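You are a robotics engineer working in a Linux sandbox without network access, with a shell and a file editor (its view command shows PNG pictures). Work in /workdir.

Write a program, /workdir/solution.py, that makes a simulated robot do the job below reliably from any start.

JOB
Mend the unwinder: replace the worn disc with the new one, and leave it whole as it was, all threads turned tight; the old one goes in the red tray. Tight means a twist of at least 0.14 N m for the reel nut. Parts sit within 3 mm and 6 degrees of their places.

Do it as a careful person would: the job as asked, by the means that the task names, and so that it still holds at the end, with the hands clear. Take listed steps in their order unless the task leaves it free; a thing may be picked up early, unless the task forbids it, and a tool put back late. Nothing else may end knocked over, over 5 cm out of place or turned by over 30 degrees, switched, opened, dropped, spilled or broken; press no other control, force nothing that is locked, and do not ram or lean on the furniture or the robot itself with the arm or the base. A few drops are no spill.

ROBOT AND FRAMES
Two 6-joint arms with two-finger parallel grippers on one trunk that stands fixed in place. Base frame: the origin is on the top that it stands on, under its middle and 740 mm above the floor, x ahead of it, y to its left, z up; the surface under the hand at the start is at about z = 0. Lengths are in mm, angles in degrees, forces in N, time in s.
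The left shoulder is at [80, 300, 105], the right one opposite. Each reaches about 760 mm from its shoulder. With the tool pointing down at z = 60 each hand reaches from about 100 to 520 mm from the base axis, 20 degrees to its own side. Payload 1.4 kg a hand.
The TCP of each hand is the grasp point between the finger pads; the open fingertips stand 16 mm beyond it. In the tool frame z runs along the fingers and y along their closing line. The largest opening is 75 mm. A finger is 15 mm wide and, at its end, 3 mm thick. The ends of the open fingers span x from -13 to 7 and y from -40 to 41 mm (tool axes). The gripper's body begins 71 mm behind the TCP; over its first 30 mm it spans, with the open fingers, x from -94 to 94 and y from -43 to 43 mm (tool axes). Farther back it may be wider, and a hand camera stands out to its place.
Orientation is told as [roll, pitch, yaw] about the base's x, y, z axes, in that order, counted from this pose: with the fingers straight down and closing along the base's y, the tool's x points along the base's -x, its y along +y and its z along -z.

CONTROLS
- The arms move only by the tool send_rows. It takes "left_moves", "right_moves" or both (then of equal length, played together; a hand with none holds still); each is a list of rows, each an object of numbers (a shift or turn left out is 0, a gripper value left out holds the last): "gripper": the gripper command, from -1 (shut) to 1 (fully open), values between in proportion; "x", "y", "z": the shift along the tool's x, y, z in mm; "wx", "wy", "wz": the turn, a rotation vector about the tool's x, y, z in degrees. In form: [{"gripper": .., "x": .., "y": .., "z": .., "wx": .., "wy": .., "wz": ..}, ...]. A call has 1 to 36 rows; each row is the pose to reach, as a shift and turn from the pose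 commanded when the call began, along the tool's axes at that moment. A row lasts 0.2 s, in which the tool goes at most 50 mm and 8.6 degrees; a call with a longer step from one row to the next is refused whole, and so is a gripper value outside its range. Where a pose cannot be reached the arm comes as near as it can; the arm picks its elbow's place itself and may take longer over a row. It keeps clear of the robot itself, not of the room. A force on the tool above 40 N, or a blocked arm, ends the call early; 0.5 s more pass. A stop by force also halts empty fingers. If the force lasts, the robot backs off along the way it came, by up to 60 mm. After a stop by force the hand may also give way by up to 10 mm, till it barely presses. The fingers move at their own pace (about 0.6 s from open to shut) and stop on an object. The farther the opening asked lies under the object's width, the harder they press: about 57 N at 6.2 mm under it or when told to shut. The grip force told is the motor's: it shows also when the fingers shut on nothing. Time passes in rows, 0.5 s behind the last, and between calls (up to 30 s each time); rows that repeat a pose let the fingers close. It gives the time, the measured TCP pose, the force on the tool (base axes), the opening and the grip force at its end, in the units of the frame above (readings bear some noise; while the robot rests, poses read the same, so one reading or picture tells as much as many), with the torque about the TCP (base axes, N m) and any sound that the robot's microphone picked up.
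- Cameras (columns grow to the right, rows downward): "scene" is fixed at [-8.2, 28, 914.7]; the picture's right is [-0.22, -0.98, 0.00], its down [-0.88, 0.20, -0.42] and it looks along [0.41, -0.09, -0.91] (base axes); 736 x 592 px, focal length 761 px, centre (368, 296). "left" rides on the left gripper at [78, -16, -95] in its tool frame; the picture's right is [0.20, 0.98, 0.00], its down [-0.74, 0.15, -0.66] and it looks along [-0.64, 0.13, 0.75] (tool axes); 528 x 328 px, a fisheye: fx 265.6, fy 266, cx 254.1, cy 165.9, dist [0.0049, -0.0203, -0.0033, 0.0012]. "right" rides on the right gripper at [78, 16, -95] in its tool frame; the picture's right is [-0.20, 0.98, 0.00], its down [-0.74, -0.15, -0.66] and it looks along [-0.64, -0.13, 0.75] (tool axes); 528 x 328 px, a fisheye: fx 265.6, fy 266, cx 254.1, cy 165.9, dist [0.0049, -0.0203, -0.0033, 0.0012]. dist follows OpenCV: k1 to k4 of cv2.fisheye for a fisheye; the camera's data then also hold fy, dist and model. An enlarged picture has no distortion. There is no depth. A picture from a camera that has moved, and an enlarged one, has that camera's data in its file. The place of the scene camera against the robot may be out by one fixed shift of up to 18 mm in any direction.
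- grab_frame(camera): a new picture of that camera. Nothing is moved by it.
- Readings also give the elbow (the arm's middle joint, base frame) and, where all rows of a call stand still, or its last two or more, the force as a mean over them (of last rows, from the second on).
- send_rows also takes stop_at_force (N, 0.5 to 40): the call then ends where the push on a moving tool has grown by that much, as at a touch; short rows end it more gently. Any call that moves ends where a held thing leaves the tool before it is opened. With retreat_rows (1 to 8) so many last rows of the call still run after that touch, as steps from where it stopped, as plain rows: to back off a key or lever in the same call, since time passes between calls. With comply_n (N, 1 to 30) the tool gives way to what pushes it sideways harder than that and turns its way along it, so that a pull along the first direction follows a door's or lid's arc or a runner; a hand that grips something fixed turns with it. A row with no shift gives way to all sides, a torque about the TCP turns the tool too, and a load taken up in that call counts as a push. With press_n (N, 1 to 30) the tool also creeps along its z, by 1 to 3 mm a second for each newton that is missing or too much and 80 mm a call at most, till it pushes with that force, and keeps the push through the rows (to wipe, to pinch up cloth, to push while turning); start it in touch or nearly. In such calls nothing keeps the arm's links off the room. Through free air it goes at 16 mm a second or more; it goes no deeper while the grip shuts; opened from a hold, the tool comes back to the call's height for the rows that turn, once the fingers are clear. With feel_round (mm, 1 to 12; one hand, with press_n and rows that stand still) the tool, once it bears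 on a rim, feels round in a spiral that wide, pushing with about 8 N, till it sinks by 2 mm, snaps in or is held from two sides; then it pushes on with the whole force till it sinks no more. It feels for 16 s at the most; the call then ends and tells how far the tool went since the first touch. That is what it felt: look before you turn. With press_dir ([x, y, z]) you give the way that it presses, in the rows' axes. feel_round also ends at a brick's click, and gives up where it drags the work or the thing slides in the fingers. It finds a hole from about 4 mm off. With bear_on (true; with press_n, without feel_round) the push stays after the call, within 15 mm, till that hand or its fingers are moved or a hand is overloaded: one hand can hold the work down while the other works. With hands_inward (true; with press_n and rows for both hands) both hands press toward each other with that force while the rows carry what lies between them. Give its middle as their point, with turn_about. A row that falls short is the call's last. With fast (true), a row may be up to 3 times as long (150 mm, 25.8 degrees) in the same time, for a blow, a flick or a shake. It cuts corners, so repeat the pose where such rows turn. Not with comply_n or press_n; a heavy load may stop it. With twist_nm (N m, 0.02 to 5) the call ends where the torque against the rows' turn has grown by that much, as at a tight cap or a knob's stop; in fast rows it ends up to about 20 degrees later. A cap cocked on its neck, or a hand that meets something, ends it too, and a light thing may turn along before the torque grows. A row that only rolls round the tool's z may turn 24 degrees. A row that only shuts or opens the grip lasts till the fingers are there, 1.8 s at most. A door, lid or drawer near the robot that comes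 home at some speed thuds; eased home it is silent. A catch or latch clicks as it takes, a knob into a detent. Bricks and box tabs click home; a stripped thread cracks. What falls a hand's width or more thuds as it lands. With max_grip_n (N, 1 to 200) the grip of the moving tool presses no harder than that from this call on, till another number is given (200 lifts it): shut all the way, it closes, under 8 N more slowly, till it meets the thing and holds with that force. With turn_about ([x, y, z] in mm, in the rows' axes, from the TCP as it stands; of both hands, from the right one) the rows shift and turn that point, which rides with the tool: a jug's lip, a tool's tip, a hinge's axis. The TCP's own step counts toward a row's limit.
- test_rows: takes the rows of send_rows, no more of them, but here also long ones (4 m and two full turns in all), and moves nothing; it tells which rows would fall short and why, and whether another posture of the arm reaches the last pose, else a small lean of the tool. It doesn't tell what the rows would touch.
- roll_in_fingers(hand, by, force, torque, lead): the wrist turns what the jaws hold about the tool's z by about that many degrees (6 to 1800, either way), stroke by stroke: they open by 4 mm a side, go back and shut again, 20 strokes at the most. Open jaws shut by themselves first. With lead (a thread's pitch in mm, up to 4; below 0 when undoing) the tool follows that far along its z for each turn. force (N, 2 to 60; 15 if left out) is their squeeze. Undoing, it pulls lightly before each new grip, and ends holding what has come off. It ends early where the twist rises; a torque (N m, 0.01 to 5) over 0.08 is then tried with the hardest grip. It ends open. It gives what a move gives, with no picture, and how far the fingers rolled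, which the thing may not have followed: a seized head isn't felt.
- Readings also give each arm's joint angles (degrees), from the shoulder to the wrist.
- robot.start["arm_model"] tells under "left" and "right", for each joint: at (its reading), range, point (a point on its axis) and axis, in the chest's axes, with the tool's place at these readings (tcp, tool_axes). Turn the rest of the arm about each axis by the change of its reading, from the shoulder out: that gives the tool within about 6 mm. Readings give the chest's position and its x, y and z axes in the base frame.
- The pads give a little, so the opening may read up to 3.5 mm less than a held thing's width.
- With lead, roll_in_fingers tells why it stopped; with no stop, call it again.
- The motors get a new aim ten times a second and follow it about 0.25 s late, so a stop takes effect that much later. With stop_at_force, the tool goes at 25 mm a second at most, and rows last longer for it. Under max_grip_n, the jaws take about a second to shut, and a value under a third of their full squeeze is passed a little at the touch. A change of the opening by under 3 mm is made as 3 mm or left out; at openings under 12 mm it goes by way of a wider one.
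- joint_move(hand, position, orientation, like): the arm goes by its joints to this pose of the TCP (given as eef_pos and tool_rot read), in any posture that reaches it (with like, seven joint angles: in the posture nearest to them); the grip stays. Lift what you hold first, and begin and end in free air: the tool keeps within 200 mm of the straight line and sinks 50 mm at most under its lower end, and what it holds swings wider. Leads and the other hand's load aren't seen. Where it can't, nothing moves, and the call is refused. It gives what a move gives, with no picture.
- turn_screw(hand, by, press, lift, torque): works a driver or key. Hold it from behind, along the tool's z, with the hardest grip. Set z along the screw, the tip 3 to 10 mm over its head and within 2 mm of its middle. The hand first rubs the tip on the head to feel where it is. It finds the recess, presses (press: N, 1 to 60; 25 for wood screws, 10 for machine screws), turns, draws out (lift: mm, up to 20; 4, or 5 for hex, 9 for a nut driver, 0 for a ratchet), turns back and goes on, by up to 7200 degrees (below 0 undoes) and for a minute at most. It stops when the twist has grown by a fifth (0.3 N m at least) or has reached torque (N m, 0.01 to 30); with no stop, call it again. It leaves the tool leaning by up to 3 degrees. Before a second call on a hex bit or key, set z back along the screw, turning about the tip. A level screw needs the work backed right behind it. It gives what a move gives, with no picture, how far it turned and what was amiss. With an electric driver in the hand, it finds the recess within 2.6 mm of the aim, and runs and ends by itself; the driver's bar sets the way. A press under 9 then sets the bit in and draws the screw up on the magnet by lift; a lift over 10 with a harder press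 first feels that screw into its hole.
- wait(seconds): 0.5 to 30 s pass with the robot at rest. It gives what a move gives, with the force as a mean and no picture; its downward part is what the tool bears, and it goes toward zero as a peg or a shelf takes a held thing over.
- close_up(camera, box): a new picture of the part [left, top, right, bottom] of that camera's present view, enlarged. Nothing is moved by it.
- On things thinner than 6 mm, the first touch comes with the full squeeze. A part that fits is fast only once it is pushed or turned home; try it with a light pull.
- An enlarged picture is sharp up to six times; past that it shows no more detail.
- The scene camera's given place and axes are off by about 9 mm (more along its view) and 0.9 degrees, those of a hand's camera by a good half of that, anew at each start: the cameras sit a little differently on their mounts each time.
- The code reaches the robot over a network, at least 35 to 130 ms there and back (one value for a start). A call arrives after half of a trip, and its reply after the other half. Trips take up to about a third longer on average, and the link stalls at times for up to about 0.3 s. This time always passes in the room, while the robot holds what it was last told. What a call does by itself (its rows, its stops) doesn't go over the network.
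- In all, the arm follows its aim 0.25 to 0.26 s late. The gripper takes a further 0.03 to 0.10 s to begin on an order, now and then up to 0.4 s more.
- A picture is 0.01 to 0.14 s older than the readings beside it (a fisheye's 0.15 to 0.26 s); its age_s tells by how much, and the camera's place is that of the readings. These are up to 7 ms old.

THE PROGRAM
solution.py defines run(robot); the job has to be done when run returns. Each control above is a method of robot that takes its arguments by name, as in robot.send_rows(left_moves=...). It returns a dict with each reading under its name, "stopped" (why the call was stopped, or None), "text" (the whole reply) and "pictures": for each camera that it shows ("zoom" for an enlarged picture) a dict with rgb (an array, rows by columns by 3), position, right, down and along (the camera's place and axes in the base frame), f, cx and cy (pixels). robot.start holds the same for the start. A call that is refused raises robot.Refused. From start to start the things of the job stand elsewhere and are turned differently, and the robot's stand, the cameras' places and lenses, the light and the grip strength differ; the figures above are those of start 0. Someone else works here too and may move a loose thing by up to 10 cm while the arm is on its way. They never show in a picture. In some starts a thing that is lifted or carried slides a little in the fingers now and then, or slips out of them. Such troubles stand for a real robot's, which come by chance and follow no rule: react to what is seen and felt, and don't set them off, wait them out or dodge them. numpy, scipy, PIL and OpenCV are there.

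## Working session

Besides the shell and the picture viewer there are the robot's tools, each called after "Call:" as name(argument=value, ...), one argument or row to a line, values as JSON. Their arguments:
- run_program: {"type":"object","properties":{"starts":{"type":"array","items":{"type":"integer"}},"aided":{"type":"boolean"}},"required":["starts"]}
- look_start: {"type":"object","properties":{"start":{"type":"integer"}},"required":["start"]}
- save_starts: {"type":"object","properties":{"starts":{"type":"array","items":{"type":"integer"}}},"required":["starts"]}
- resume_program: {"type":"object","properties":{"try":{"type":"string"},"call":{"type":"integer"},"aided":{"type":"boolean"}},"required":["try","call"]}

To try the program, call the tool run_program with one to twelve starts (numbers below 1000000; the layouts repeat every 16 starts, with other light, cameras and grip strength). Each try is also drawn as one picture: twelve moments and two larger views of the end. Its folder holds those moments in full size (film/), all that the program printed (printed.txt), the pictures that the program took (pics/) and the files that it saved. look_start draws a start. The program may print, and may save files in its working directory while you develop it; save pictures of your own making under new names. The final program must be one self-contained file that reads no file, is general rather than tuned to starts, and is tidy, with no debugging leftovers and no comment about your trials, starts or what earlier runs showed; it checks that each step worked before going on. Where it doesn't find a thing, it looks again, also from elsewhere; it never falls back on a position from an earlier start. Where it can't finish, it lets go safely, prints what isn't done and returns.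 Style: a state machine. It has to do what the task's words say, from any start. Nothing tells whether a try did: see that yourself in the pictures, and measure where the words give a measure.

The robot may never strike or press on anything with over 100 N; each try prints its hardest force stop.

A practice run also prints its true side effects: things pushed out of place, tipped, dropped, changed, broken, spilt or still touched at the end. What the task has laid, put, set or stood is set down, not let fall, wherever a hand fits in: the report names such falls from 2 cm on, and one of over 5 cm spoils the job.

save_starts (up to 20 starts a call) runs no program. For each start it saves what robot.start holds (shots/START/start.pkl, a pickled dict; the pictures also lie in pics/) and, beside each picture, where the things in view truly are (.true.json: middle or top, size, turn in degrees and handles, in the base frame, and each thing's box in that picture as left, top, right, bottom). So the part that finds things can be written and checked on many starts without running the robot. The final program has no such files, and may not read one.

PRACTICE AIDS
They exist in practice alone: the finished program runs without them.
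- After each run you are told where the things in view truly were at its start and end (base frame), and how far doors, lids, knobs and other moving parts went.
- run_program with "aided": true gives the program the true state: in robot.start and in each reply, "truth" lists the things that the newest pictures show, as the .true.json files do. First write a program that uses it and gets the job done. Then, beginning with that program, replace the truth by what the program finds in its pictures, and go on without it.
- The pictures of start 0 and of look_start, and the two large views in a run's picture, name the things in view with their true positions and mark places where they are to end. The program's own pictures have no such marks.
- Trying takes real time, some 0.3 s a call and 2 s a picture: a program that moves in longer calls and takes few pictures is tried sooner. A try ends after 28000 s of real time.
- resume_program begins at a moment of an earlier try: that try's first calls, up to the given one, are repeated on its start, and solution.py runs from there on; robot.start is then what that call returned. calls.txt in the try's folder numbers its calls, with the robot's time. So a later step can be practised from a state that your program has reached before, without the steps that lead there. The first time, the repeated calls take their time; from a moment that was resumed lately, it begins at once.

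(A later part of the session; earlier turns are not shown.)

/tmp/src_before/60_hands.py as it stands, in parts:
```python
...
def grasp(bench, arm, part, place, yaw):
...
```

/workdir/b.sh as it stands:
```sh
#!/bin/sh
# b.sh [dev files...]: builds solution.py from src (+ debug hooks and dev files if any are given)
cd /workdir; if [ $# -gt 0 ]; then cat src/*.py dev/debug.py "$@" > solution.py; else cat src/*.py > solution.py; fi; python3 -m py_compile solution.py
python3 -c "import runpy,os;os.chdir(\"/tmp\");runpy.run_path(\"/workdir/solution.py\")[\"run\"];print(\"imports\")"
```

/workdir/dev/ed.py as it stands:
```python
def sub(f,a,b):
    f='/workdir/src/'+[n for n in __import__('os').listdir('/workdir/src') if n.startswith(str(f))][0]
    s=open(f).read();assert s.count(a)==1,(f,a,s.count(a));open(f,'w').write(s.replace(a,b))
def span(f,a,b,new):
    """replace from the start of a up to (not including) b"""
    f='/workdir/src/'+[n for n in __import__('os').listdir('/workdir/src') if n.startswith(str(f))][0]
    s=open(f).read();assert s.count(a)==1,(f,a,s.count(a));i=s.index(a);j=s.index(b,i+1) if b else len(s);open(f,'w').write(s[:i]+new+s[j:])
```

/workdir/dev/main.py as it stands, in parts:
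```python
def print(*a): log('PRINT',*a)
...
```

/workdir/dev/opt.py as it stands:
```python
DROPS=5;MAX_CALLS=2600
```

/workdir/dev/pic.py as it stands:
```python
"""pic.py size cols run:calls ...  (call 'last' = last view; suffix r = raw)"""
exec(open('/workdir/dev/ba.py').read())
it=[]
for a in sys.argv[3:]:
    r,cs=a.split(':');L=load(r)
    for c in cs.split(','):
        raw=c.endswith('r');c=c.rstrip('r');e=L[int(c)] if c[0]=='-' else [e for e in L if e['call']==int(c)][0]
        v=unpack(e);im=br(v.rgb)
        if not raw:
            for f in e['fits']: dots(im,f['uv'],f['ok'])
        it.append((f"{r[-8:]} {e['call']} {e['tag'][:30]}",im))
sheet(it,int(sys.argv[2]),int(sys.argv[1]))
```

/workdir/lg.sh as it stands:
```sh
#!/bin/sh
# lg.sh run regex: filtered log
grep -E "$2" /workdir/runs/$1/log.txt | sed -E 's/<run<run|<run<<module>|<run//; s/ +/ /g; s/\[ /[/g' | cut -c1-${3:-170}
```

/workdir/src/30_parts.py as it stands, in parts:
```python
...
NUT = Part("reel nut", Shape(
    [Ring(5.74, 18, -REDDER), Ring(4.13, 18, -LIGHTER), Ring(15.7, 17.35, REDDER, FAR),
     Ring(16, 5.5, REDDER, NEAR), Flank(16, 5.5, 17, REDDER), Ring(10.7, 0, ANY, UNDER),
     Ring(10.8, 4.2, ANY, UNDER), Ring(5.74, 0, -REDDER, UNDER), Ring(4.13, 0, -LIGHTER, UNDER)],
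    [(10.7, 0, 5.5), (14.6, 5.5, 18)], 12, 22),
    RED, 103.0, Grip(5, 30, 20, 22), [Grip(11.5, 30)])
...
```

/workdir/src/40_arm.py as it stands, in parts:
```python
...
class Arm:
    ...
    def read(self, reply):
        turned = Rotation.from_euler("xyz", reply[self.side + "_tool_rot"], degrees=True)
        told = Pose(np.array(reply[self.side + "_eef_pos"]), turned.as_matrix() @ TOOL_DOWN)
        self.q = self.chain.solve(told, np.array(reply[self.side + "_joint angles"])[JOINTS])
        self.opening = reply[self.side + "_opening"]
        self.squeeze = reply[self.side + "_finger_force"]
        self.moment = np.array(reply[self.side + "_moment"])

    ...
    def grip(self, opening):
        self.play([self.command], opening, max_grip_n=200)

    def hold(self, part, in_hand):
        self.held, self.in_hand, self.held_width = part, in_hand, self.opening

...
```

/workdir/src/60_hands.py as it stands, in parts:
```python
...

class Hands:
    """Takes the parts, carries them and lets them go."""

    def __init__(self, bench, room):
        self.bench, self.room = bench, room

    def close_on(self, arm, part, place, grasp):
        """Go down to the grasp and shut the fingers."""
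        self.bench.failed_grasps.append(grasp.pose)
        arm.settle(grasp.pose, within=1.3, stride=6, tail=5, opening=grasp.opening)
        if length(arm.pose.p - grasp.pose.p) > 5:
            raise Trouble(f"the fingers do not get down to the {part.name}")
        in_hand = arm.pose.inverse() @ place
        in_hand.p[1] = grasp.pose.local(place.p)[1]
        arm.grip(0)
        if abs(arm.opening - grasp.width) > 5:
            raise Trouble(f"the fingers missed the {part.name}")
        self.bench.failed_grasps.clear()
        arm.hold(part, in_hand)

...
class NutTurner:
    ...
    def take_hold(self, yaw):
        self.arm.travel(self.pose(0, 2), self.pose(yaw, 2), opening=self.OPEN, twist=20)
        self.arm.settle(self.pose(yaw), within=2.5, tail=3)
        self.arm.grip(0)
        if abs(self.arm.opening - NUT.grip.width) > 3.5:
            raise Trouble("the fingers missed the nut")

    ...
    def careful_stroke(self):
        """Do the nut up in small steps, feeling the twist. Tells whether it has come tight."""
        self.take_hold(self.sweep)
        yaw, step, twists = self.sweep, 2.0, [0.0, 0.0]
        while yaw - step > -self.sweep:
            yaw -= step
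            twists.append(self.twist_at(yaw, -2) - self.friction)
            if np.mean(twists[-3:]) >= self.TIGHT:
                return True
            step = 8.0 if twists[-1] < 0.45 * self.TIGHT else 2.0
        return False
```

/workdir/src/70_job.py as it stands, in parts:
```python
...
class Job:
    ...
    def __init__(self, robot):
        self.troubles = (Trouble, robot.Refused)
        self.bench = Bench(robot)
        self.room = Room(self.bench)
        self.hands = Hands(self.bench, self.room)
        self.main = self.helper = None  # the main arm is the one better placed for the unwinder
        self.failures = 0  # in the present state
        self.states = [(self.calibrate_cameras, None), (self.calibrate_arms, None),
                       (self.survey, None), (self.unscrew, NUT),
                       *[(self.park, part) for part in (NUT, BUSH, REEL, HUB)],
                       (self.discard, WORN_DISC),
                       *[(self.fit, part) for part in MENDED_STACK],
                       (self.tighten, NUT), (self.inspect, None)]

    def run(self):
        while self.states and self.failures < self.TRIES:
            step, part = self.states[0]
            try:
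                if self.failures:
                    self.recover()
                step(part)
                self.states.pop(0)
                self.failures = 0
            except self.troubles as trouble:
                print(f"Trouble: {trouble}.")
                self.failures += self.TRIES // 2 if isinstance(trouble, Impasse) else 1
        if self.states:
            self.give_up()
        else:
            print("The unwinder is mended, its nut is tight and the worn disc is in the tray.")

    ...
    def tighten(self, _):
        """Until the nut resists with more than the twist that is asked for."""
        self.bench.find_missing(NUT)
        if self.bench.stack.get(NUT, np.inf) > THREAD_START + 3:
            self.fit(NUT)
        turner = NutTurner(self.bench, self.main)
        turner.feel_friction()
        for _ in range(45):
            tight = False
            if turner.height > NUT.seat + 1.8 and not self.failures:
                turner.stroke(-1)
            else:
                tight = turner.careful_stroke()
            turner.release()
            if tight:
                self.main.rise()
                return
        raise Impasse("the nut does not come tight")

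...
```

```bash
cd /workdir && ./lg.sh 023_start48 '^\[4(1[6-9]|2[0-9]|3[0-6]) ' 190 | grep -v "see look_on" | sed -E 's/dq \[[^]]*\] //'; python3 dev/pic.py 420 3 023_start48:424,435 2>&1 | tail -1
```

```text
[416 561s] CHOSE spindle_yaw<take_on_spin l yaw 0 lean 20 w 23 cost 0 at [369.9 31.2 53.9]
[417 562s] l travel<take_on_spindle<take_off p [363.5 37.9 152.5] miss [-4.3 5.3 -6.4] [1.6 2.5 0.5] F [3.6 -2.5 1.7] Mz 0.04 w 74.9 0.0
[418 565s] l ease<take_on_spindle<take_off p [366.7 33.5 92.1] miss [-1.1 0.6 0.1] [-0.1 0.3 0. ] F [0.3 -0.5 0.7] Mz 0.01 w 74.9 0.0
[420 566s] see sight<sight_on_spindle<take_on_spindle q=0.93 n=121 at [369.5 29.6 40.4] off [-0.4 -1.7 0.5] [-0.3 -0.2 -0. ]
[421 570s] l ease<settle<close_on p [368. 30.5 70.4] miss [0.5 -0.8 -0. ] [-0. -0. 0.2] F [-0.2 0. 0. ] Mz 0.06 w 40.8 0.0
[422 571s] l grip<close_on<take_on_spindle p [367.8 30.3 70.4] miss [0.3 -1. -0. ] [-0.1 0.1 0.1] F [-0.4 1.1 0.5] Mz 0.0 w 22.6 57.1
[424 572s] see check_hold<take_on_spindle<take_off q=0.86 n=143 at [368.9 28.9 39.7] off [0. 0.1 -0.4] [0. 0.1 -0. ]
[424 572s] HOLD True reel hub [0.9 0.3 14.4] lean 19.9 roll -0.1
[425 577s] l ease<take_off<fetch p [360.5 38.3 115. ] miss [-8.1 6.3 -49.9] [5.8 6.7 0.1] F [-1.6 2. -20. ] Mz -0.01 w 9.6 56.7
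[425 577s] PRINT Trouble: the reel hub has slipped out of the fingers.
[425 577s] STATE recover real 971
[427 579s] l travel<let_go<recover p [355.7 42.3 96. ] miss [-4.7 4.1 -19. ] [2.3 3. -0.1] F [-0.1 1.6 -7.3] Mz -0.08 w 9.6 56.7
[428 580s] l grip<let_go<recover p [358.7 38.9 103.9] miss [-1.7 0.6 -11.1] [1.4 1.7 -0.2] F [0.3 0.2 -1.2] Mz 0.02 w 29.6 0.0
[429 583s] l ease<recover p [358.8 38.9 159.5] miss [0. -0. 1.3] [-0. 0.1 0.1] F [1.3 -1.2 1.4] Mz 0.01 w 29.6 0.1
[430 584s] l travel<rise<recover p [351.4 44.7 157.4] miss [-4.9 3.7 -0.7] [1.3 1.9 0.3] F [2.2 -2.2 2.4] Mz 0.01 w 29.6 0.0
[431 585s] STATE park reel hub real 982
[432 586s] l travel<look_on_spindle<find_missing p [367.6 32.9 169. ] miss [-1.4 0.7 2.8] [-0.9 -0.7 0.1] F [-3. 2.7 -3.2] Mz 0.04 w 74.9 0.1
[435 589s] ONSP reel hub None
[436 590s] l travel<overlook<examine p [333.1 62.1 148.6] miss [5.9 -5.3 -9.6] [-0. 0.2 0.1] F [3.3 -3.2 1.9] Mz -0.04 w 74.9 0.1
```

```bash
cd /workdir && python3 - <<'E'
exec(open('dev/ed.py').read())
sub(60,'''        arm.grip(0)
        if abs(arm.opening - grasp.width)''','''        arm.grip(grasp.width - SQUEEZE)
        if abs(arm.opening - grasp.width)''')
sub(60,'        self.arm.grip(0)\n','        self.arm.grip(NUT.grip.width - SQUEEZE)\n')
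sub(60,'''class Hands:
''','''# An opening this far under a part's width gives the full squeeze, and yet the fingers
# do not shut on the spindle if the part slips out.
SQUEEZE = 9.0


class Hands:
''')
E
python3 dev/lint.py; ./b.sh dev/main.py; grep -n "STATE" runs/023_start48/log.txt | sed -n 5,9p; cat st.sh; ./st.sh 023_start48 $(grep "STATE park reel hub" runs/023_start48/log.txt | head -1 | sed -E 's/^\[([0-9]+).*/\1/'); echo "STOP_AFTER=2" > dev/opt.py; ./b.sh dev/opt.py dev/state.py dev/main.py
```

```text
imports
269:[311 422s] STATE park reel nut real 769
282:[325 444s] STATE park centring bush real 803
308:[363 495s] STATE park reel real 859
335:[401 546s] STATE park reel hub real 928
351:[425 577s] STATE recover  real 971
#!/bin/sh
# st.sh run call: embeds that checkpoint in dev/state.py
cd /workdir; echo "STATE_CALL=$2;STATE='$(base64 -w0 runs/$1/state_$2.pkl)'" > dev/state.py
imports
```

Call:
resume_program(
  try="023_start48",
  call=401,
  aided=true,
)

```text
start 48: the program ran to its end; ended at 701 s after 107 calls; force stops 0; side effects: none; picture: runs/024_start48/film.png
truly, at the start (base frame, mm): unwinder base middle [370.0, 29.0, 59.0], turned -66.0 degrees; new disc middle [352.0, 233.0, 21.0], turned 79.0 degrees; string reel middle [370.0, 29.0, 70.0], turned -66.0 degrees; centring bush middle [370.0, 29.0, 93.0], turned -66.0 degrees; reel nut middle [370.0, 29.0, 112.0], turned -66.0 degrees; red tray top [337.0, -252.0, 4.0], turned 79.0 degrees; spares board middle [352.0, 233.0, 8.0], turned -101.0 degrees; red tray middle [337.0, -252.0, 15.0], turned -101.0 degrees; towel middle [355.0, 529.0, 22.0], its own corners [[264.0, 512.0, 4.0], [318.0, 578.0, 4.0], [304.0, 613.0, 13.0], [484.0, 438.0, 10.0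]], 25% lying open; red t-shirt middle [367.0, -594.0, 32.0], its own corners (two of the hem, then the upper outer ends) [[446.0, -590.0, 1.0], [374.0, -598.0, 1.0], [318.0, -496.0, 1.0], [422.0, -671.0, 1.0]], the middle of its top edge [283.0, -572.0, 5.0], 21% lying open; unwinder leaflet middle [615.0, -23.0, 133.0], turned -88.0 degrees
truly, at the end (base frame, mm): unwinder base middle [370.0, 29.0, 59.0], turned -66.0 degrees; new disc middle [352.0, 233.0, 21.0], turned 79.0 degrees; reel hub middle [240.0, 125.0, 16.0], turned -77.0 degrees; string reel middle [207.0, -6.0, 22.0], turned -89.0 degrees; centring bush middle [136.0, 82.0, 10.0], turned -97.0 degrees; reel nut middle [301.0, 361.0, 9.0], turned -51.0 degrees; worn disc middle [337.0, -255.0, 9.0], turned -127.0 degrees; red tray top [337.0, -252.0, 4.0], turned 79.0 degrees; red tray middle [337.0, -252.0, 15.0], turned -101.0 degrees; spares board middle [352.0, 233.0, 8.0], turned -101.0 degrees; towel middle [355.0, 529.0, 22.0], its own corners [[264.0, 512.0, 4.0], [318.0, 578.0, 4.0], [304.0, 613.0, 13.0], [484.0, 438.0, 10.0]], 25% lying open; red t-shirt middle [367.0, -594.0, 32.0], its own corners (two of the hem, then the upper outer ends) [[446.0, -590.0, 1.0], [374.0, -598.0, 1.0], [318.0, -496.0, 1.0], [422.0, -671.0, 1.0]], the middle of its top edge [283.0, -572.0, 5.0], 21% lying open; unwinder leaflet middle [615.0, -23.0, 133.0], turned -88.0 degrees
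```

```bash
cd /workdir && ./lg.sh 024_start48 'grip<close|take_off|PRINT|ONSP|TEXT' 190 | grep -vE "see |take_on_spindle<take_off p"| sed -E 's/dq \[[^]]*\] //'
```

```text
[424 578s] l grip<close_on<take_on_spindle p [368.4 31.1 69.8] miss [0.7 -0.1 -0.3] [0.1 0. 0. ] F [-0.6 -0.5 0.3] Mz -0.02 w 22.9 51.0
[427 582s] TEXT send_rows ['stopped in row 8 (left hand): the held thing left the tool; the commanded pose is now the measured one'] stopped in row 8 (left hand): the held thing left the too
[427 582s] PRINT Trouble: the left arm was stopped: stopped in row 8 (left hand): the held thing left the tool; the commanded pose is now the measured one.
[436 592s] ONSP reel hub 38.478687278102036
[458 621s] l grip<close_on<take_on_spindle p [368.2 32. 69.2] miss [-0.9 1. -0.4] [0. 0.2 0.2] F [-0.4 0.3 0. ] Mz 0.0 w 22.6 50.9
[461 628s] l ease<take_off<fetch p [367.9 33.7 160.5] miss [-0.4 1.8 -1.4] [0.3 0.3 0.2] F [-1.8 1.6 -2.5] Mz 0.02 w 22.4 50.7
[488 671s] r grip<close_on<take_on_spindle p [368.6 16.8 46.3] miss [-1.3 1.4 -0.1] [0.1 0.1 0.1] F [-1.1 0.1 -0.3] Mz 0.06 w 53.8 50.1
[491 678s] r ease<take_off<fetch p [369.7 15.6 149.9] miss [1.1 -0.7 1.7] [0.2 -0.5 0.4] F [-0.8 -0.8 -1.5] Mz 0.0 w 53.8 50.2
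[508 701s] PRINT The unwinder is mended, its nut is tight and the worn disc is in the tray.
```

```bash
cd /workdir && python3 - <<'E'
exec(open('dev/ed.py').read())
sub(60,'arm.grip(grasp.width - SQUEEZE)','arm.clamp(grasp.width)')
sub(60,'self.arm.grip(NUT.grip.width - SQUEEZE)','self.arm.clamp(NUT.grip.width)')
span(60,'# An opening this far','class Hands:','')
sub(40,'''    def hold(self, part''','''    def clamp(self, width):
        """Squeeze a part that wide, yet so that the spindle is not caught if it slips out."""
        self.grip(min(width - 9, 13))

    def hold(self, part''')
E
head -8 src/60_hands.py; python3 dev/lint.py; ./b.sh dev/opt.py dev/state.py dev/main.py;  ./lg.sh 023_start48 'grip<close' 220 | sed -E 's/.* w /w /' | tr '\n' ';'
```

```text
# ---------------------------------------------------------------- handling the parts

class Hands:
    """Takes the parts, carries them and lets them go."""

    def __init__(self, bench, room):
imports
w 36.4 57.2;w 40.8 56.7;w 22.6 57.1;w 22.9 57.4;w 54.3 56.8;w 54.6 56.9;w 22.9 57.2;w 40.8 56.9;w 36.4 56.7;w 29.1 57.2;w 28.9 56.8;
```

Call:
resume_program(
  try="023_start48",
  call=401,
  aided=true,
)

```text
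start 48: the program ran to its end; ended at 652 s after 72 calls; force stops 0; side effects: none; picture: runs/025_start48/film.png
truly, at the start (base frame, mm): unwinder base middle [370.0, 29.0, 59.0], turned -66.0 degrees; new disc middle [352.0, 233.0, 21.0], turned 79.0 degrees; string reel middle [370.0, 29.0, 70.0], turned -66.0 degrees; centring bush middle [370.0, 29.0, 93.0], turned -66.0 degrees; reel nut middle [370.0, 29.0, 112.0], turned -66.0 degrees; red tray top [337.0, -252.0, 4.0], turned 79.0 degrees; spares board middle [352.0, 233.0, 8.0], turned -101.0 degrees; red tray middle [337.0, -252.0, 15.0], turned -101.0 degrees; towel middle [355.0, 529.0, 22.0], its own corners [[264.0, 512.0, 4.0], [318.0, 578.0, 4.0], [304.0, 613.0, 13.0], [484.0, 438.0, 10.0]], 25% lying open; red t-shirt middle [367.0, -594.0, 32.0], its own corners (two of the hem, then the upper outer ends) [[446.0, -590.0, 1.0], [374.0, -598.0, 1.0], [318.0, -496.0, 1.0], [422.0, -671.0, 1.0]], the middle of its top edge [283.0, -572.0, 5.0], 21% lying open; unwinder leaflet middle [615.0, -23.0, 133.0], turned -88.0 degrees
truly, at the end (base frame, mm): unwinder base middle [370.0, 29.0, 59.0], turned -66.0 degrees; new disc middle [352.0, 233.0, 21.0], turned 79.0 degrees; reel hub middle [238.0, 127.0, 16.0], turned -74.0 degrees; string reel middle [207.0, -6.0, 22.0], turned -89.0 degrees; centring bush middle [136.0, 82.0, 10.0], turned -97.0 degrees; reel nut middle [301.0, 361.0, 9.0], turned -51.0 degrees; worn disc middle [337.0, -254.0, 9.0], turned -127.0 degrees; red tray top [337.0, -252.0, 4.0], turned 79.0 degrees; red tray middle [337.0, -252.0, 15.0], turned -101.0 degrees; spares board middle [352.0, 233.0, 8.0], turned -101.0 degrees; towel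 middle [355.0, 529.0, 22.0], its own corners [[264.0, 512.0, 4.0], [318.0, 578.0, 4.0], [304.0, 613.0, 13.0], [484.0, 438.0, 10.0]], 25% lying open; unwinder leaflet middle [615.0, -23.0, 133.0], turned -88.0 degrees; red t-shirt middle [367.0, -594.0, 32.0], its own corners (two of the hem, then the upper outer ends) [[446.0, -590.0, 1.0], [374.0, -598.0, 1.0], [318.0, -496.0, 1.0], [422.0, -671.0, 1.0]], the middle of its top edge [283.0, -572.0, 5.0], 21% lying open
```

```bash
cd /workdir && ./lg.sh 025_start48 'grip<close|PRINT' 220 | sed -E 's/.* w /w /' | tr '\n' ';'; cat src/20_vision.py
```

```text
[473 652s] PRINT The unwinder is mended, its nut is tight and the worn disc is in the tray.;

# ---------------------------------------------------------------- pictures

class View:
    """A picture together with the pose of its camera."""

    def __init__(self, picture, table=None):
        self.table = table  # the table's colour, as this camera sees it
        self.rgb = np.asarray(picture["rgb"])
        axes = np.array([picture["right"], picture["down"], picture["along"]], float).T
        self.camera = Pose(np.array(picture["position"], float),
                           Rotation.from_matrix(axes).as_matrix())
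        self.f = np.array([picture["f"], picture.get("fy", picture["f"])], float)
        self.centre = np.array([picture["cx"], picture["cy"]]) - 0.5
        self.fisheye = picture["dist"] if picture.get("model") == "fisheye" else None
        self.size = np.array(self.rgb.shape[1::-1])
        self.smooth = cv2.GaussianBlur(self.rgb.astype(np.float32), (0, 0), 0.8)
        self.fingers = np.zeros(self.rgb.shape[:2], np.uint8)
        self.tool = None
        self.slope_maps = {}

    def project(self, points):
        d = self.camera.local(points)
        xy = d[..., :2] / np.maximum(d[..., 2:], 1e-3)
        if self.fisheye is not None:
            r = np.linalg.norm(xy, axis=-1, keepdims=True) + 1e-9
            t = np.arctan(r)
            xy = xy / r * t * (1 + sum(k * t ** (2 * i + 2) for i, k in enumerate(self.fisheye)))
        return self.centre + self.f * xy

    def ray(self, pixel):
        xy = (np.asarray(pixel, float) - self.centre) / self.f
        return unit(np.concatenate([xy, np.ones_like(xy[..., :1])], -1) @ self.camera.R.T)

    def on_level(self, pixel, height):
        d = self.ray(pixel)
        return self.camera.p + d * (height - self.camera.p[2]) / np.minimum(d[..., 2:], -1e-3)

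    def scale(self, point):
        """Pixels per mm at that point."""
        d = self.camera.local(point)
        return self.f[0] / max(d[2] if self.fisheye is None else length(d), 1.0)

    def inside(self, pixels, margin=4):
        return np.all((pixels > margin) & (pixels < self.size - 1 - margin), axis=-1)

    def shows(self, pixels):
        """Which pixels lie in the picture and not on a finger."""
        seen = self.inside(pixels)
        seen[seen] = self.fingers[pixels[seen, 1].astype(int), pixels[seen, 0].astype(int)] == 0
        return seen

    def colours(self, pixels):
        pixels = np.clip(pixels, -1e4, 1e4).astype(np.float32)
        return cv2.remap(self.smooth, pixels, None, cv2.INTER_LINEAR,
                         borderMode=cv2.BORDER_REPLICATE)

    def colours_at(self, points):
        pixels = self.project(points)
        return self.colours(pixels[None])[0, self.shows(pixels)]

    def only(self, mask):
        """The same view with everything outside the mask ignored."""
        view = copy(self)
        view.fingers, view.slope_maps = self.fingers | (mask == 0), {}
        return view

    def slopes(self, pixels, blur):
        """How the colour's logarithm changes along x and along y within blur pixels."""
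        blur = 2 ** (round(2 * np.log2(max(blur, 1.5))) / 2)
        if blur not in self.slope_maps:
            log = cv2.GaussianBlur(np.log(self.smooth + 12), (0, 0), 0.65 * blur) * np.float32(blur)
            clear = cv2.dilate(self.fingers, round_brush(int(blur)))[..., None] == 0
            self.slope_maps[blur] = [slope * clear for slope in np.gradient(log, axis=(1, 0))]
        pixels = np.clip(pixels, -1e4, 1e4).astype(np.float32)
        return [cv2.remap(m, pixels, None, cv2.INTER_LINEAR) for m in self.slope_maps[blur]]


def round_brush(radius):
    return cv2.getStructuringElement(cv2.MORPH_ELLIPSE, (2 * radius + 1, 2 * radius + 1))


class Tint(NamedTuple):
    """Bounds on how much redder, bluer and lighter than the table a thing looks, as logarithms."""
    red: tuple
    blue: tuple
    light: tuple = (-9.0, 9.0)

    def matches(self, view, colours):
        red, green, blue = np.moveaxis(np.log((colours + 4) / (view.table + 4)), -1, 0)
        return np.all([(low < value) & (value < high) for value, (low, high)
                       in zip((red - green, blue - green, green), self)], axis=0)

    def fills(self, view, pose, radius, z):
        """Whether the view shows this tint on most of a disc round the pose's z axis."""
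        spots = [radius * share * heading(a) + z * UP
                 for share in (0.6, 0.85) for a in range(0, 360, 15)]
        alike = self.matches(view, view.colours_at(pose.at(spots)))
        return alike.sum() > 0.6 * len(alike)


# Which way the logarithm of the colour changes from outside an edge to inside it.
ANY = np.zeros(3)
BLUER = np.array([-1.0, 0.0, 1.0])
REDDER = np.array([1.0, -1.0, 0.0])
LIGHTER = np.ones(3) / 3
NEAR, FAR, WHOLE, UNDER = 1, -1, 0, None


class Ring(NamedTuple):
    """A circular edge round the z axis; half tells which side of it counts,
    seen from above, or that it counts from below only."""
    radius: float
    z: float
    cue: np.ndarray
    half: int = WHOLE

    def raised(self, by):
        return self._replace(z=self.z + by)

    def samples(self, eye):
        a = np.linspace(0, 2 * np.pi, 30 + 6 * int(self.radius / 4 + 0.37), endpoint=False)
        out = np.c_[np.cos(a), np.sin(a), 0 * a]
        points = out * self.radius + UP * self.z
        if self.half is UNDER:
            keep = eye[2] < points[:, 2]
        else:
            keep = np.sum((eye - points) * out, 1) * self.half * (eye[2] - self.z) >= 0
        return points[keep], np.cross(UP, out[keep]), out[keep]


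class Flank(NamedTuple):
    """The two outlines of a cylinder round the z axis."""
    radius: float
    low: float
    high: float
    cue: np.ndarray

    def raised(self, by):
        return self._replace(low=self.low + by, high=self.high + by)

    def samples(self, eye):
        n = max(3, int((self.high - self.low) / 2.1))
        side = np.arccos(min(1.0, self.radius / max(np.hypot(eye[0], eye[1]), 1e-6)))
        a = np.repeat(np.arctan2(eye[1], eye[0]) + np.array([-side, side]), n)
        z = np.tile(self.low + (np.arange(n) + 0.5) * (self.high - self.low) / n, 2)
        out = np.c_[np.cos(a), np.sin(a), 0 * a]
        return out * self.radius + z[:, None] * UP, np.tile(UP, (2 * n, 1)), out


class Line(NamedTuple):
    """A level, straight edge whose outside faces away from the z axis."""
    start: tuple
    end: tuple
    cue: np.ndarray
    half: int = WHOLE

    def samples(self, eye):
        a, b = np.array(self.start, float), np.array(self.end, float)
        out = unit((a + b) * FLAT)
        n = 26 if (eye - a) @ out * self.half >= 0 else 0
        points = a + (b - a) * np.linspace(0.05, 0.95, n)[:, None]
        return points, np.tile(unit(b - a), (n, 1)), np.tile(out, (n, 1))


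class Shape(NamedTuple):
    """What a thing looks like: its edges, the drums (radius, low, high) that hide
    what lies behind them, the height of its middle, how far it reaches from there,
    and the turn after which it looks the same (0 if it is round)."""
    edges: list
    drums: list
    middle: float
    extent: float = 0.0
    period: float = 0.0

    def turns(self, pose, step=12.0):
        """The pose in all its turns that look different."""
        return [pose @ upright([0, 0, 0], yaw) for yaw in np.arange(0, max(self.period, 1), step)]

    def hides(self, points, eye, grow):
        d = eye - points
        dz = np.where(np.abs(d[:, 2]) < 1e-6, 1e-6, d[:, 2])
        nearest = -np.sum(points[:, :2] * d[:, :2], 1) / (np.sum(d[:, :2] ** 2, 1) + 1e-9)
        hidden = np.zeros(len(points), bool)
        for radius, low, high in self.drums:
            a, b = (low - grow - points[:, 2]) / dz, (high + grow - points[:, 2]) / dz
            enter, leave = np.maximum(np.minimum(a, b), 0), np.minimum(np.maximum(a, b), 1)
            t = np.clip(nearest, enter, np.maximum(enter, leave))
            off = np.linalg.norm(points[:, :2] + d[:, :2] * t[:, None], axis=1)
            hidden |= (leave > enter) & (off < radius + grow)
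        return hidden


class Outline:
    """The visible edge points of a shape at a pose, as a view shows them."""

    def __init__(self, view, shape, pose, others=(), cropped=True):
        eye = pose.local(view.camera.p)
        parts = [edge.samples(eye) for edge in shape.edges]
        local, along, out = (np.concatenate(column) for column in zip(*parts))
        edge = np.repeat(np.arange(len(parts)), [len(part[0]) for part in parts])
        points = pose.at(local)
        pixels = view.project(points)
        seen = ~shape.hides(local, eye, -0.25)
        for other, place in others:
            seen &= ~other.hides(place.local(points), place.local(view.camera.p), 1.0)
        if cropped:
            seen &= view.shows(pixels)
        self.view, self.edge = view, edge[seen]
        self.points, self.pixels = points[seen], pixels[seen]
        self.cues = np.array([e.cue for e in shape.edges])[self.edge]
        self.tangents = unit(view.project(pose.at(local + 0.1 * along))[seen] - self.pixels)
        normals = self.tangents[:, ::-1] * [1, -1]
        outward = view.project(pose.at(local + 0.1 * out))[seen] - self.pixels
        self.normals = normals * np.where(np.sum(normals * outward, 1) < 0, -1, 1)[:, None]

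    def search(self, spread):
        """For each point: how many pixels outward the best edge lies, and its weight."""
        reach = int(2.5 * spread) + 4
        steps = np.arange(-reach, reach + 1.0)
        line = self.pixels[:, None] + self.normals[:, None] * steps[:, None]
        profile = sum(self.view.colours(line + s * self.tangents[:, None])
                      for s in (-1.2, 0, 1.2)) / 3
        slope = np.linalg.norm(profile[:, 2:] - profile[:, :-2], axis=2)
        log = np.log(profile + 12)
        change = log[:, :-4] - log[:, 4:]
        contrast = np.where(self.cues.any(1)[:, None], np.sum(change * self.cues[:, None], 2),
                            np.linalg.norm(change, axis=2) / 1.7)
        before, here, after, steps = slope[:, :-2], slope[:, 1:-1], slope[:, 2:], steps[2:-2]
        peak = (here >= before) & (here > after) & (contrast > 0.04)
        score = peak * np.minimum(contrast, 0.4) * np.exp(-0.5 * (steps / spread) ** 2)
        best = np.arange(len(score)), score.argmax(1)
        found = score[best] > 0
        bend = np.minimum(before[best] - 2 * here[best] + after[best], -1e-6)
        offset = steps[best[1]] + found * 0.5 * (before[best] - after[best]) / bend
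        return offset, found * np.minimum(contrast[best] / 0.15, 1)

    def pull(self):
        """How each point's pixel moves outward for a shift of the point."""
        d = self.view.camera.local(self.points)
        rate = np.c_[self.normals, -np.sum(self.normals * d[:, :2], 1) / d[:, 2]]
        return (rate * self.view.f[0] / d[:, 2:]) @ self.view.camera.R.T


FEWEST_POINTS = 20


class Sight(NamedTuple):
    pose: Pose
    quality: float  # the share of the visible outline that met an edge
    points: int = 0
    weakest: float = 0.0  # the same share for the direction of edge that fared worst

    @property
    def evidence(self):
        return (self.quality - 0.4) * np.sqrt(max(self.points, FEWEST_POINTS))


def slide(view, shape, pose, shifts, step, others=()):
    """Try the pose at these shifts, step mm apart. Gives the best score and its pose."""
    outline = Outline(view, shape, pose, others, cropped=np.abs(shifts).max() < 20)
    count = len(outline.points)
    if count < FEWEST_POINTS:
        return 0.0, pose
    some = np.linspace(0, count - 1, min(count, max(70, 50000 // len(shifts)))).astype(int)
    gx, gy = view.slopes(view.project(outline.points[some, None] + shifts),
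                         step * view.scale(pose.at(UP * shape.middle)))
    nx, ny = outline.normals[some].T[:, :, None, None]
    cues = outline.cues[some, :, None]
    inward, sideways = -(gx * nx + gy * ny), gx * ny - gy * nx
    plain = np.abs(inward).mean(2) - np.abs(sideways).mean(2)
    cued = (inward @ cues - np.abs(sideways @ cues))[..., 0]
    score = np.clip(np.where(cues.any(1), cued, plain), -0.03, 0.08).mean(0)
    return score.max() * count / (count + FEWEST_POINTS), pose.moved(shifts[score.argmax()])


def best_of(scored, count):
    return [pose for _, pose in sorted(scored, key=lambda entry: -entry[0])[:count]]


def refine(view, shape, pose, play, tilt, others=(), spreads=(7, 5, 3.5, 2.5, 1.5, 1.5)):
    """Pull the outline onto the picture's edges. play (mm) and tilt (degrees)
    tell how far the given pose is trusted."""
    first = pose
    trust = 4 / np.repeat([play, tilt], 3) ** 2.0
    for spread in spreads:
        outline = Outline(view, shape, pose, others)
        if len(outline.points) < FEWEST_POINTS:
            return Sight(first, 0.0)
        offset, strength = outline.search(spread)
        middle = pose.at(UP * shape.middle)
        pull = outline.pull()
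        rates = np.c_[pull, np.radians(np.cross(outline.points - middle, pull))]
        home = np.r_[first.at(UP * shape.middle) - middle, turn_vector(first.R @ pose.R.T)]
        step = np.zeros(6)
        for width in spread / np.array([1, 2, 3, 3]):
            weight = strength / (1 + ((offset - rates @ step) / max(width, 0.7)) ** 2) ** 2
            step = np.linalg.solve(rates.T @ (rates * weight[:, None]) + np.diag(trust),
                                   rates.T @ (weight * offset) + trust * home)
        pose = pose.turned(turn(step[3:]), middle).moved(step[:3])
        close = max(1.0, 0.3 * view.scale(middle))
        met = (strength > 0) & (np.abs(offset - rates @ step) < close)
    facing = (outline.normals @ np.array([heading(a)[:2] for a in range(0, 180, 10)]).T) ** 4
    return Sight(pose, met.mean(), len(met), np.min(met @ facing / (facing.sum(0) + 2)))


def locate(view, shape, guess, play, tilt, others=(), any_turn=False):
    """Find a shape that lies within about play mm and tilt degrees of the guess."""
    middle = guess.at(UP * shape.middle)
    away = unit(middle - view.camera.p)
    across = (swing(view.camera.axis, away) @ view.camera.R)[:, :2]
    step = max(0.6, play / 18, 1.5 / view.scale(middle))
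    shifts = square_grid(play, step) @ across.T
    if any_turn:
        turned = [slide(view, shape, pose, shifts, step, others) for pose in shape.turns(guess, 6)]
        guess = Pose(guess.p, best_of(turned, 1)[0].R)
    depths = np.linspace(-play, play, 2 * min(int(play / 5), 4) + 1) if play >= 5 else [0.0]
    scored = [slide(view, shape, guess.moved(away * d), shifts, step, others) for d in depths]
    sights = [refine(view, shape, start, 2 * play, tilt, others)
              for start in best_of(scored, 2) + [guess]]
    if any_turn and shape.period:
        best = max(sights, key=lambda sight: sight.quality).pose
        turned = [slide(view, shape, pose, np.zeros((1, 3)), 2, others)
                  for pose in shape.turns(best, 2)]
        sights += [refine(view, shape, start, play, tilt, others) for start in best_of(turned, 2)]
    return max(sights, key=lambda sight: sight.evidence)


def locate_held(view, shape, guess, pivot):
    """Find a shape between the fingers, where it may have slid, and tipped about the pivot."""
    sight = refine(view, shape, guess, 12, 8)
    if sight.quality > 0.75 and length(sight.pose.p - guess.p) < 2:
        return sight
    shifts = square_grid(12, 1.0) @ view.tool.R[:, [0, 2]].T
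    tipped = [guess.turned(turn(view.tool.R[:, 1] * tilt), pivot) for tilt in range(-60, 61, 3)]
    scored = [slide(view, shape, pose, shifts, 0.7) for pose in tipped]
    sights = [refine(view, shape, start, 12, 8) for start in best_of(scored, 3)]
    return max(sights + [sight], key=lambda sight: sight.evidence)


def comb(view, shape, tint, postures, reach, others=()):
    """Sights, the best first, of a shape within reach of where these postures put it."""
    def closer(pose):
        middle = pose.at(UP * shape.middle)
        near = square_grid(2 * step, step / 3) @ view.camera.R[:, :2].T
        tipped = [slide(view, shape, pose.turned(turn(tip), middle), near, step / 2, others)
                  for tip in square_grid(14, 7) @ pose.R[:, :2].T]
        return [locate(view, shape, start, 15, 15, others) for start in best_of(tipped, 1) + [pose]]

    step = shape.extent / 10
    shifts = square_grid(reach, step) @ np.eye(3)[:2]
    mask = cv2.erode(tint.matches(view, view.smooth).astype(np.uint8), round_brush(2))
    if not np.any(mask > view.fingers):
        return []
    tinted = view.only(cv2.dilate(mask, round_brush(3 + int(2 * step * view.scale(postures[0].p)))))
    scored = [slide(tinted, shape, pose, shifts, step) for pose in postures]
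    sights = [sight for pose in best_of(scored, 6) for sight in closer(pose)]
    best = max(sights, key=lambda sight: sight.evidence).pose
    for axis in (UP, -UP, -best.axis):
        R = swing(UP, axis)
        sights += closer(Pose(best.at(UP * shape.middle) - R[:, 2] * shape.middle, R))
    return sorted(sights, key=lambda sight: -sight.evidence)


TILE = 100.0
TABLE_TILES = [np.array([x, y, 0.0]) for x in np.arange(100, 601, TILE)
               for y in np.arange(-600, 601, TILE)]


def scan(view, shape, postures):
    """The likeliest poses of a shape anywhere on the table, in one of these postures."""
    step = float(np.clip(shape.extent / 14, 2.5, 5.0))
    shifts = square_grid(TILE / 2, step) @ np.eye(3)[:2]
    scored = [slide(view, shape, posture.moved(tile), shifts, step)
              for tile in TABLE_TILES if view.inside(view.project(tile), -20)
              for posture in postures]
    likely = []
    for pose in best_of(scored, 40):
        if all(apart(pose.p, other.p) > 25 for other in likely):
            likely.append(pose)
    return likely[:3]
```

```bash
cd /workdir && ./lg.sh 025_start48 'grip<clamp' 220 | sed -E 's/.* w /w /' | tr '\n' ';'; python3 - <<'E'
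exec(open('dev/ed.py').read())
sub(60,'''        """Do the nut up in small steps, feeling the twist. Tells whether it has come tight."""''','''        """Do the nut up in small steps. Gives the twist at which it has come tight, or 0."""''')
sub(60,'''            if np.mean(twists[-3:]) >= self.TIGHT:
                return True
            step = 8.0 if twists[-1] < 0.45 * self.TIGHT else 2.0
        return False''','''            if np.mean(twists[-3:]) >= self.TIGHT:
                return np.mean(twists[-3:])
            step = 8.0 if twists[-1] < 0.45 * self.TIGHT else 2.0
        return 0.0''')
sub(70,'''            tight = False
''','''            self.twist = 0.0
''')
sub(70,'tight = turner.careful_stroke()','self.twist = turner.careful_stroke()')
sub(70,'            if tight:\n','            if self.twist:\n')
sub(70,'''        self.failures = 0  # in the present state
''','''        self.failures = 0  # in the present state
        self.twist = 0.0  # how hard the nut has been done up
''')
sub(70,'''print("The unwinder is mended, its nut is tight and the worn disc is in the tray.")''','''print(f"The unwinder is mended, its nut is done up to {self.twist:.2f} N m "
                  "and the worn disc is in the red tray.")''')
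E
python3 dev/lint.py; ./b.sh dev/main.py
```

```text
w 22.6 56.4;w 53.8 56.9;imports
```

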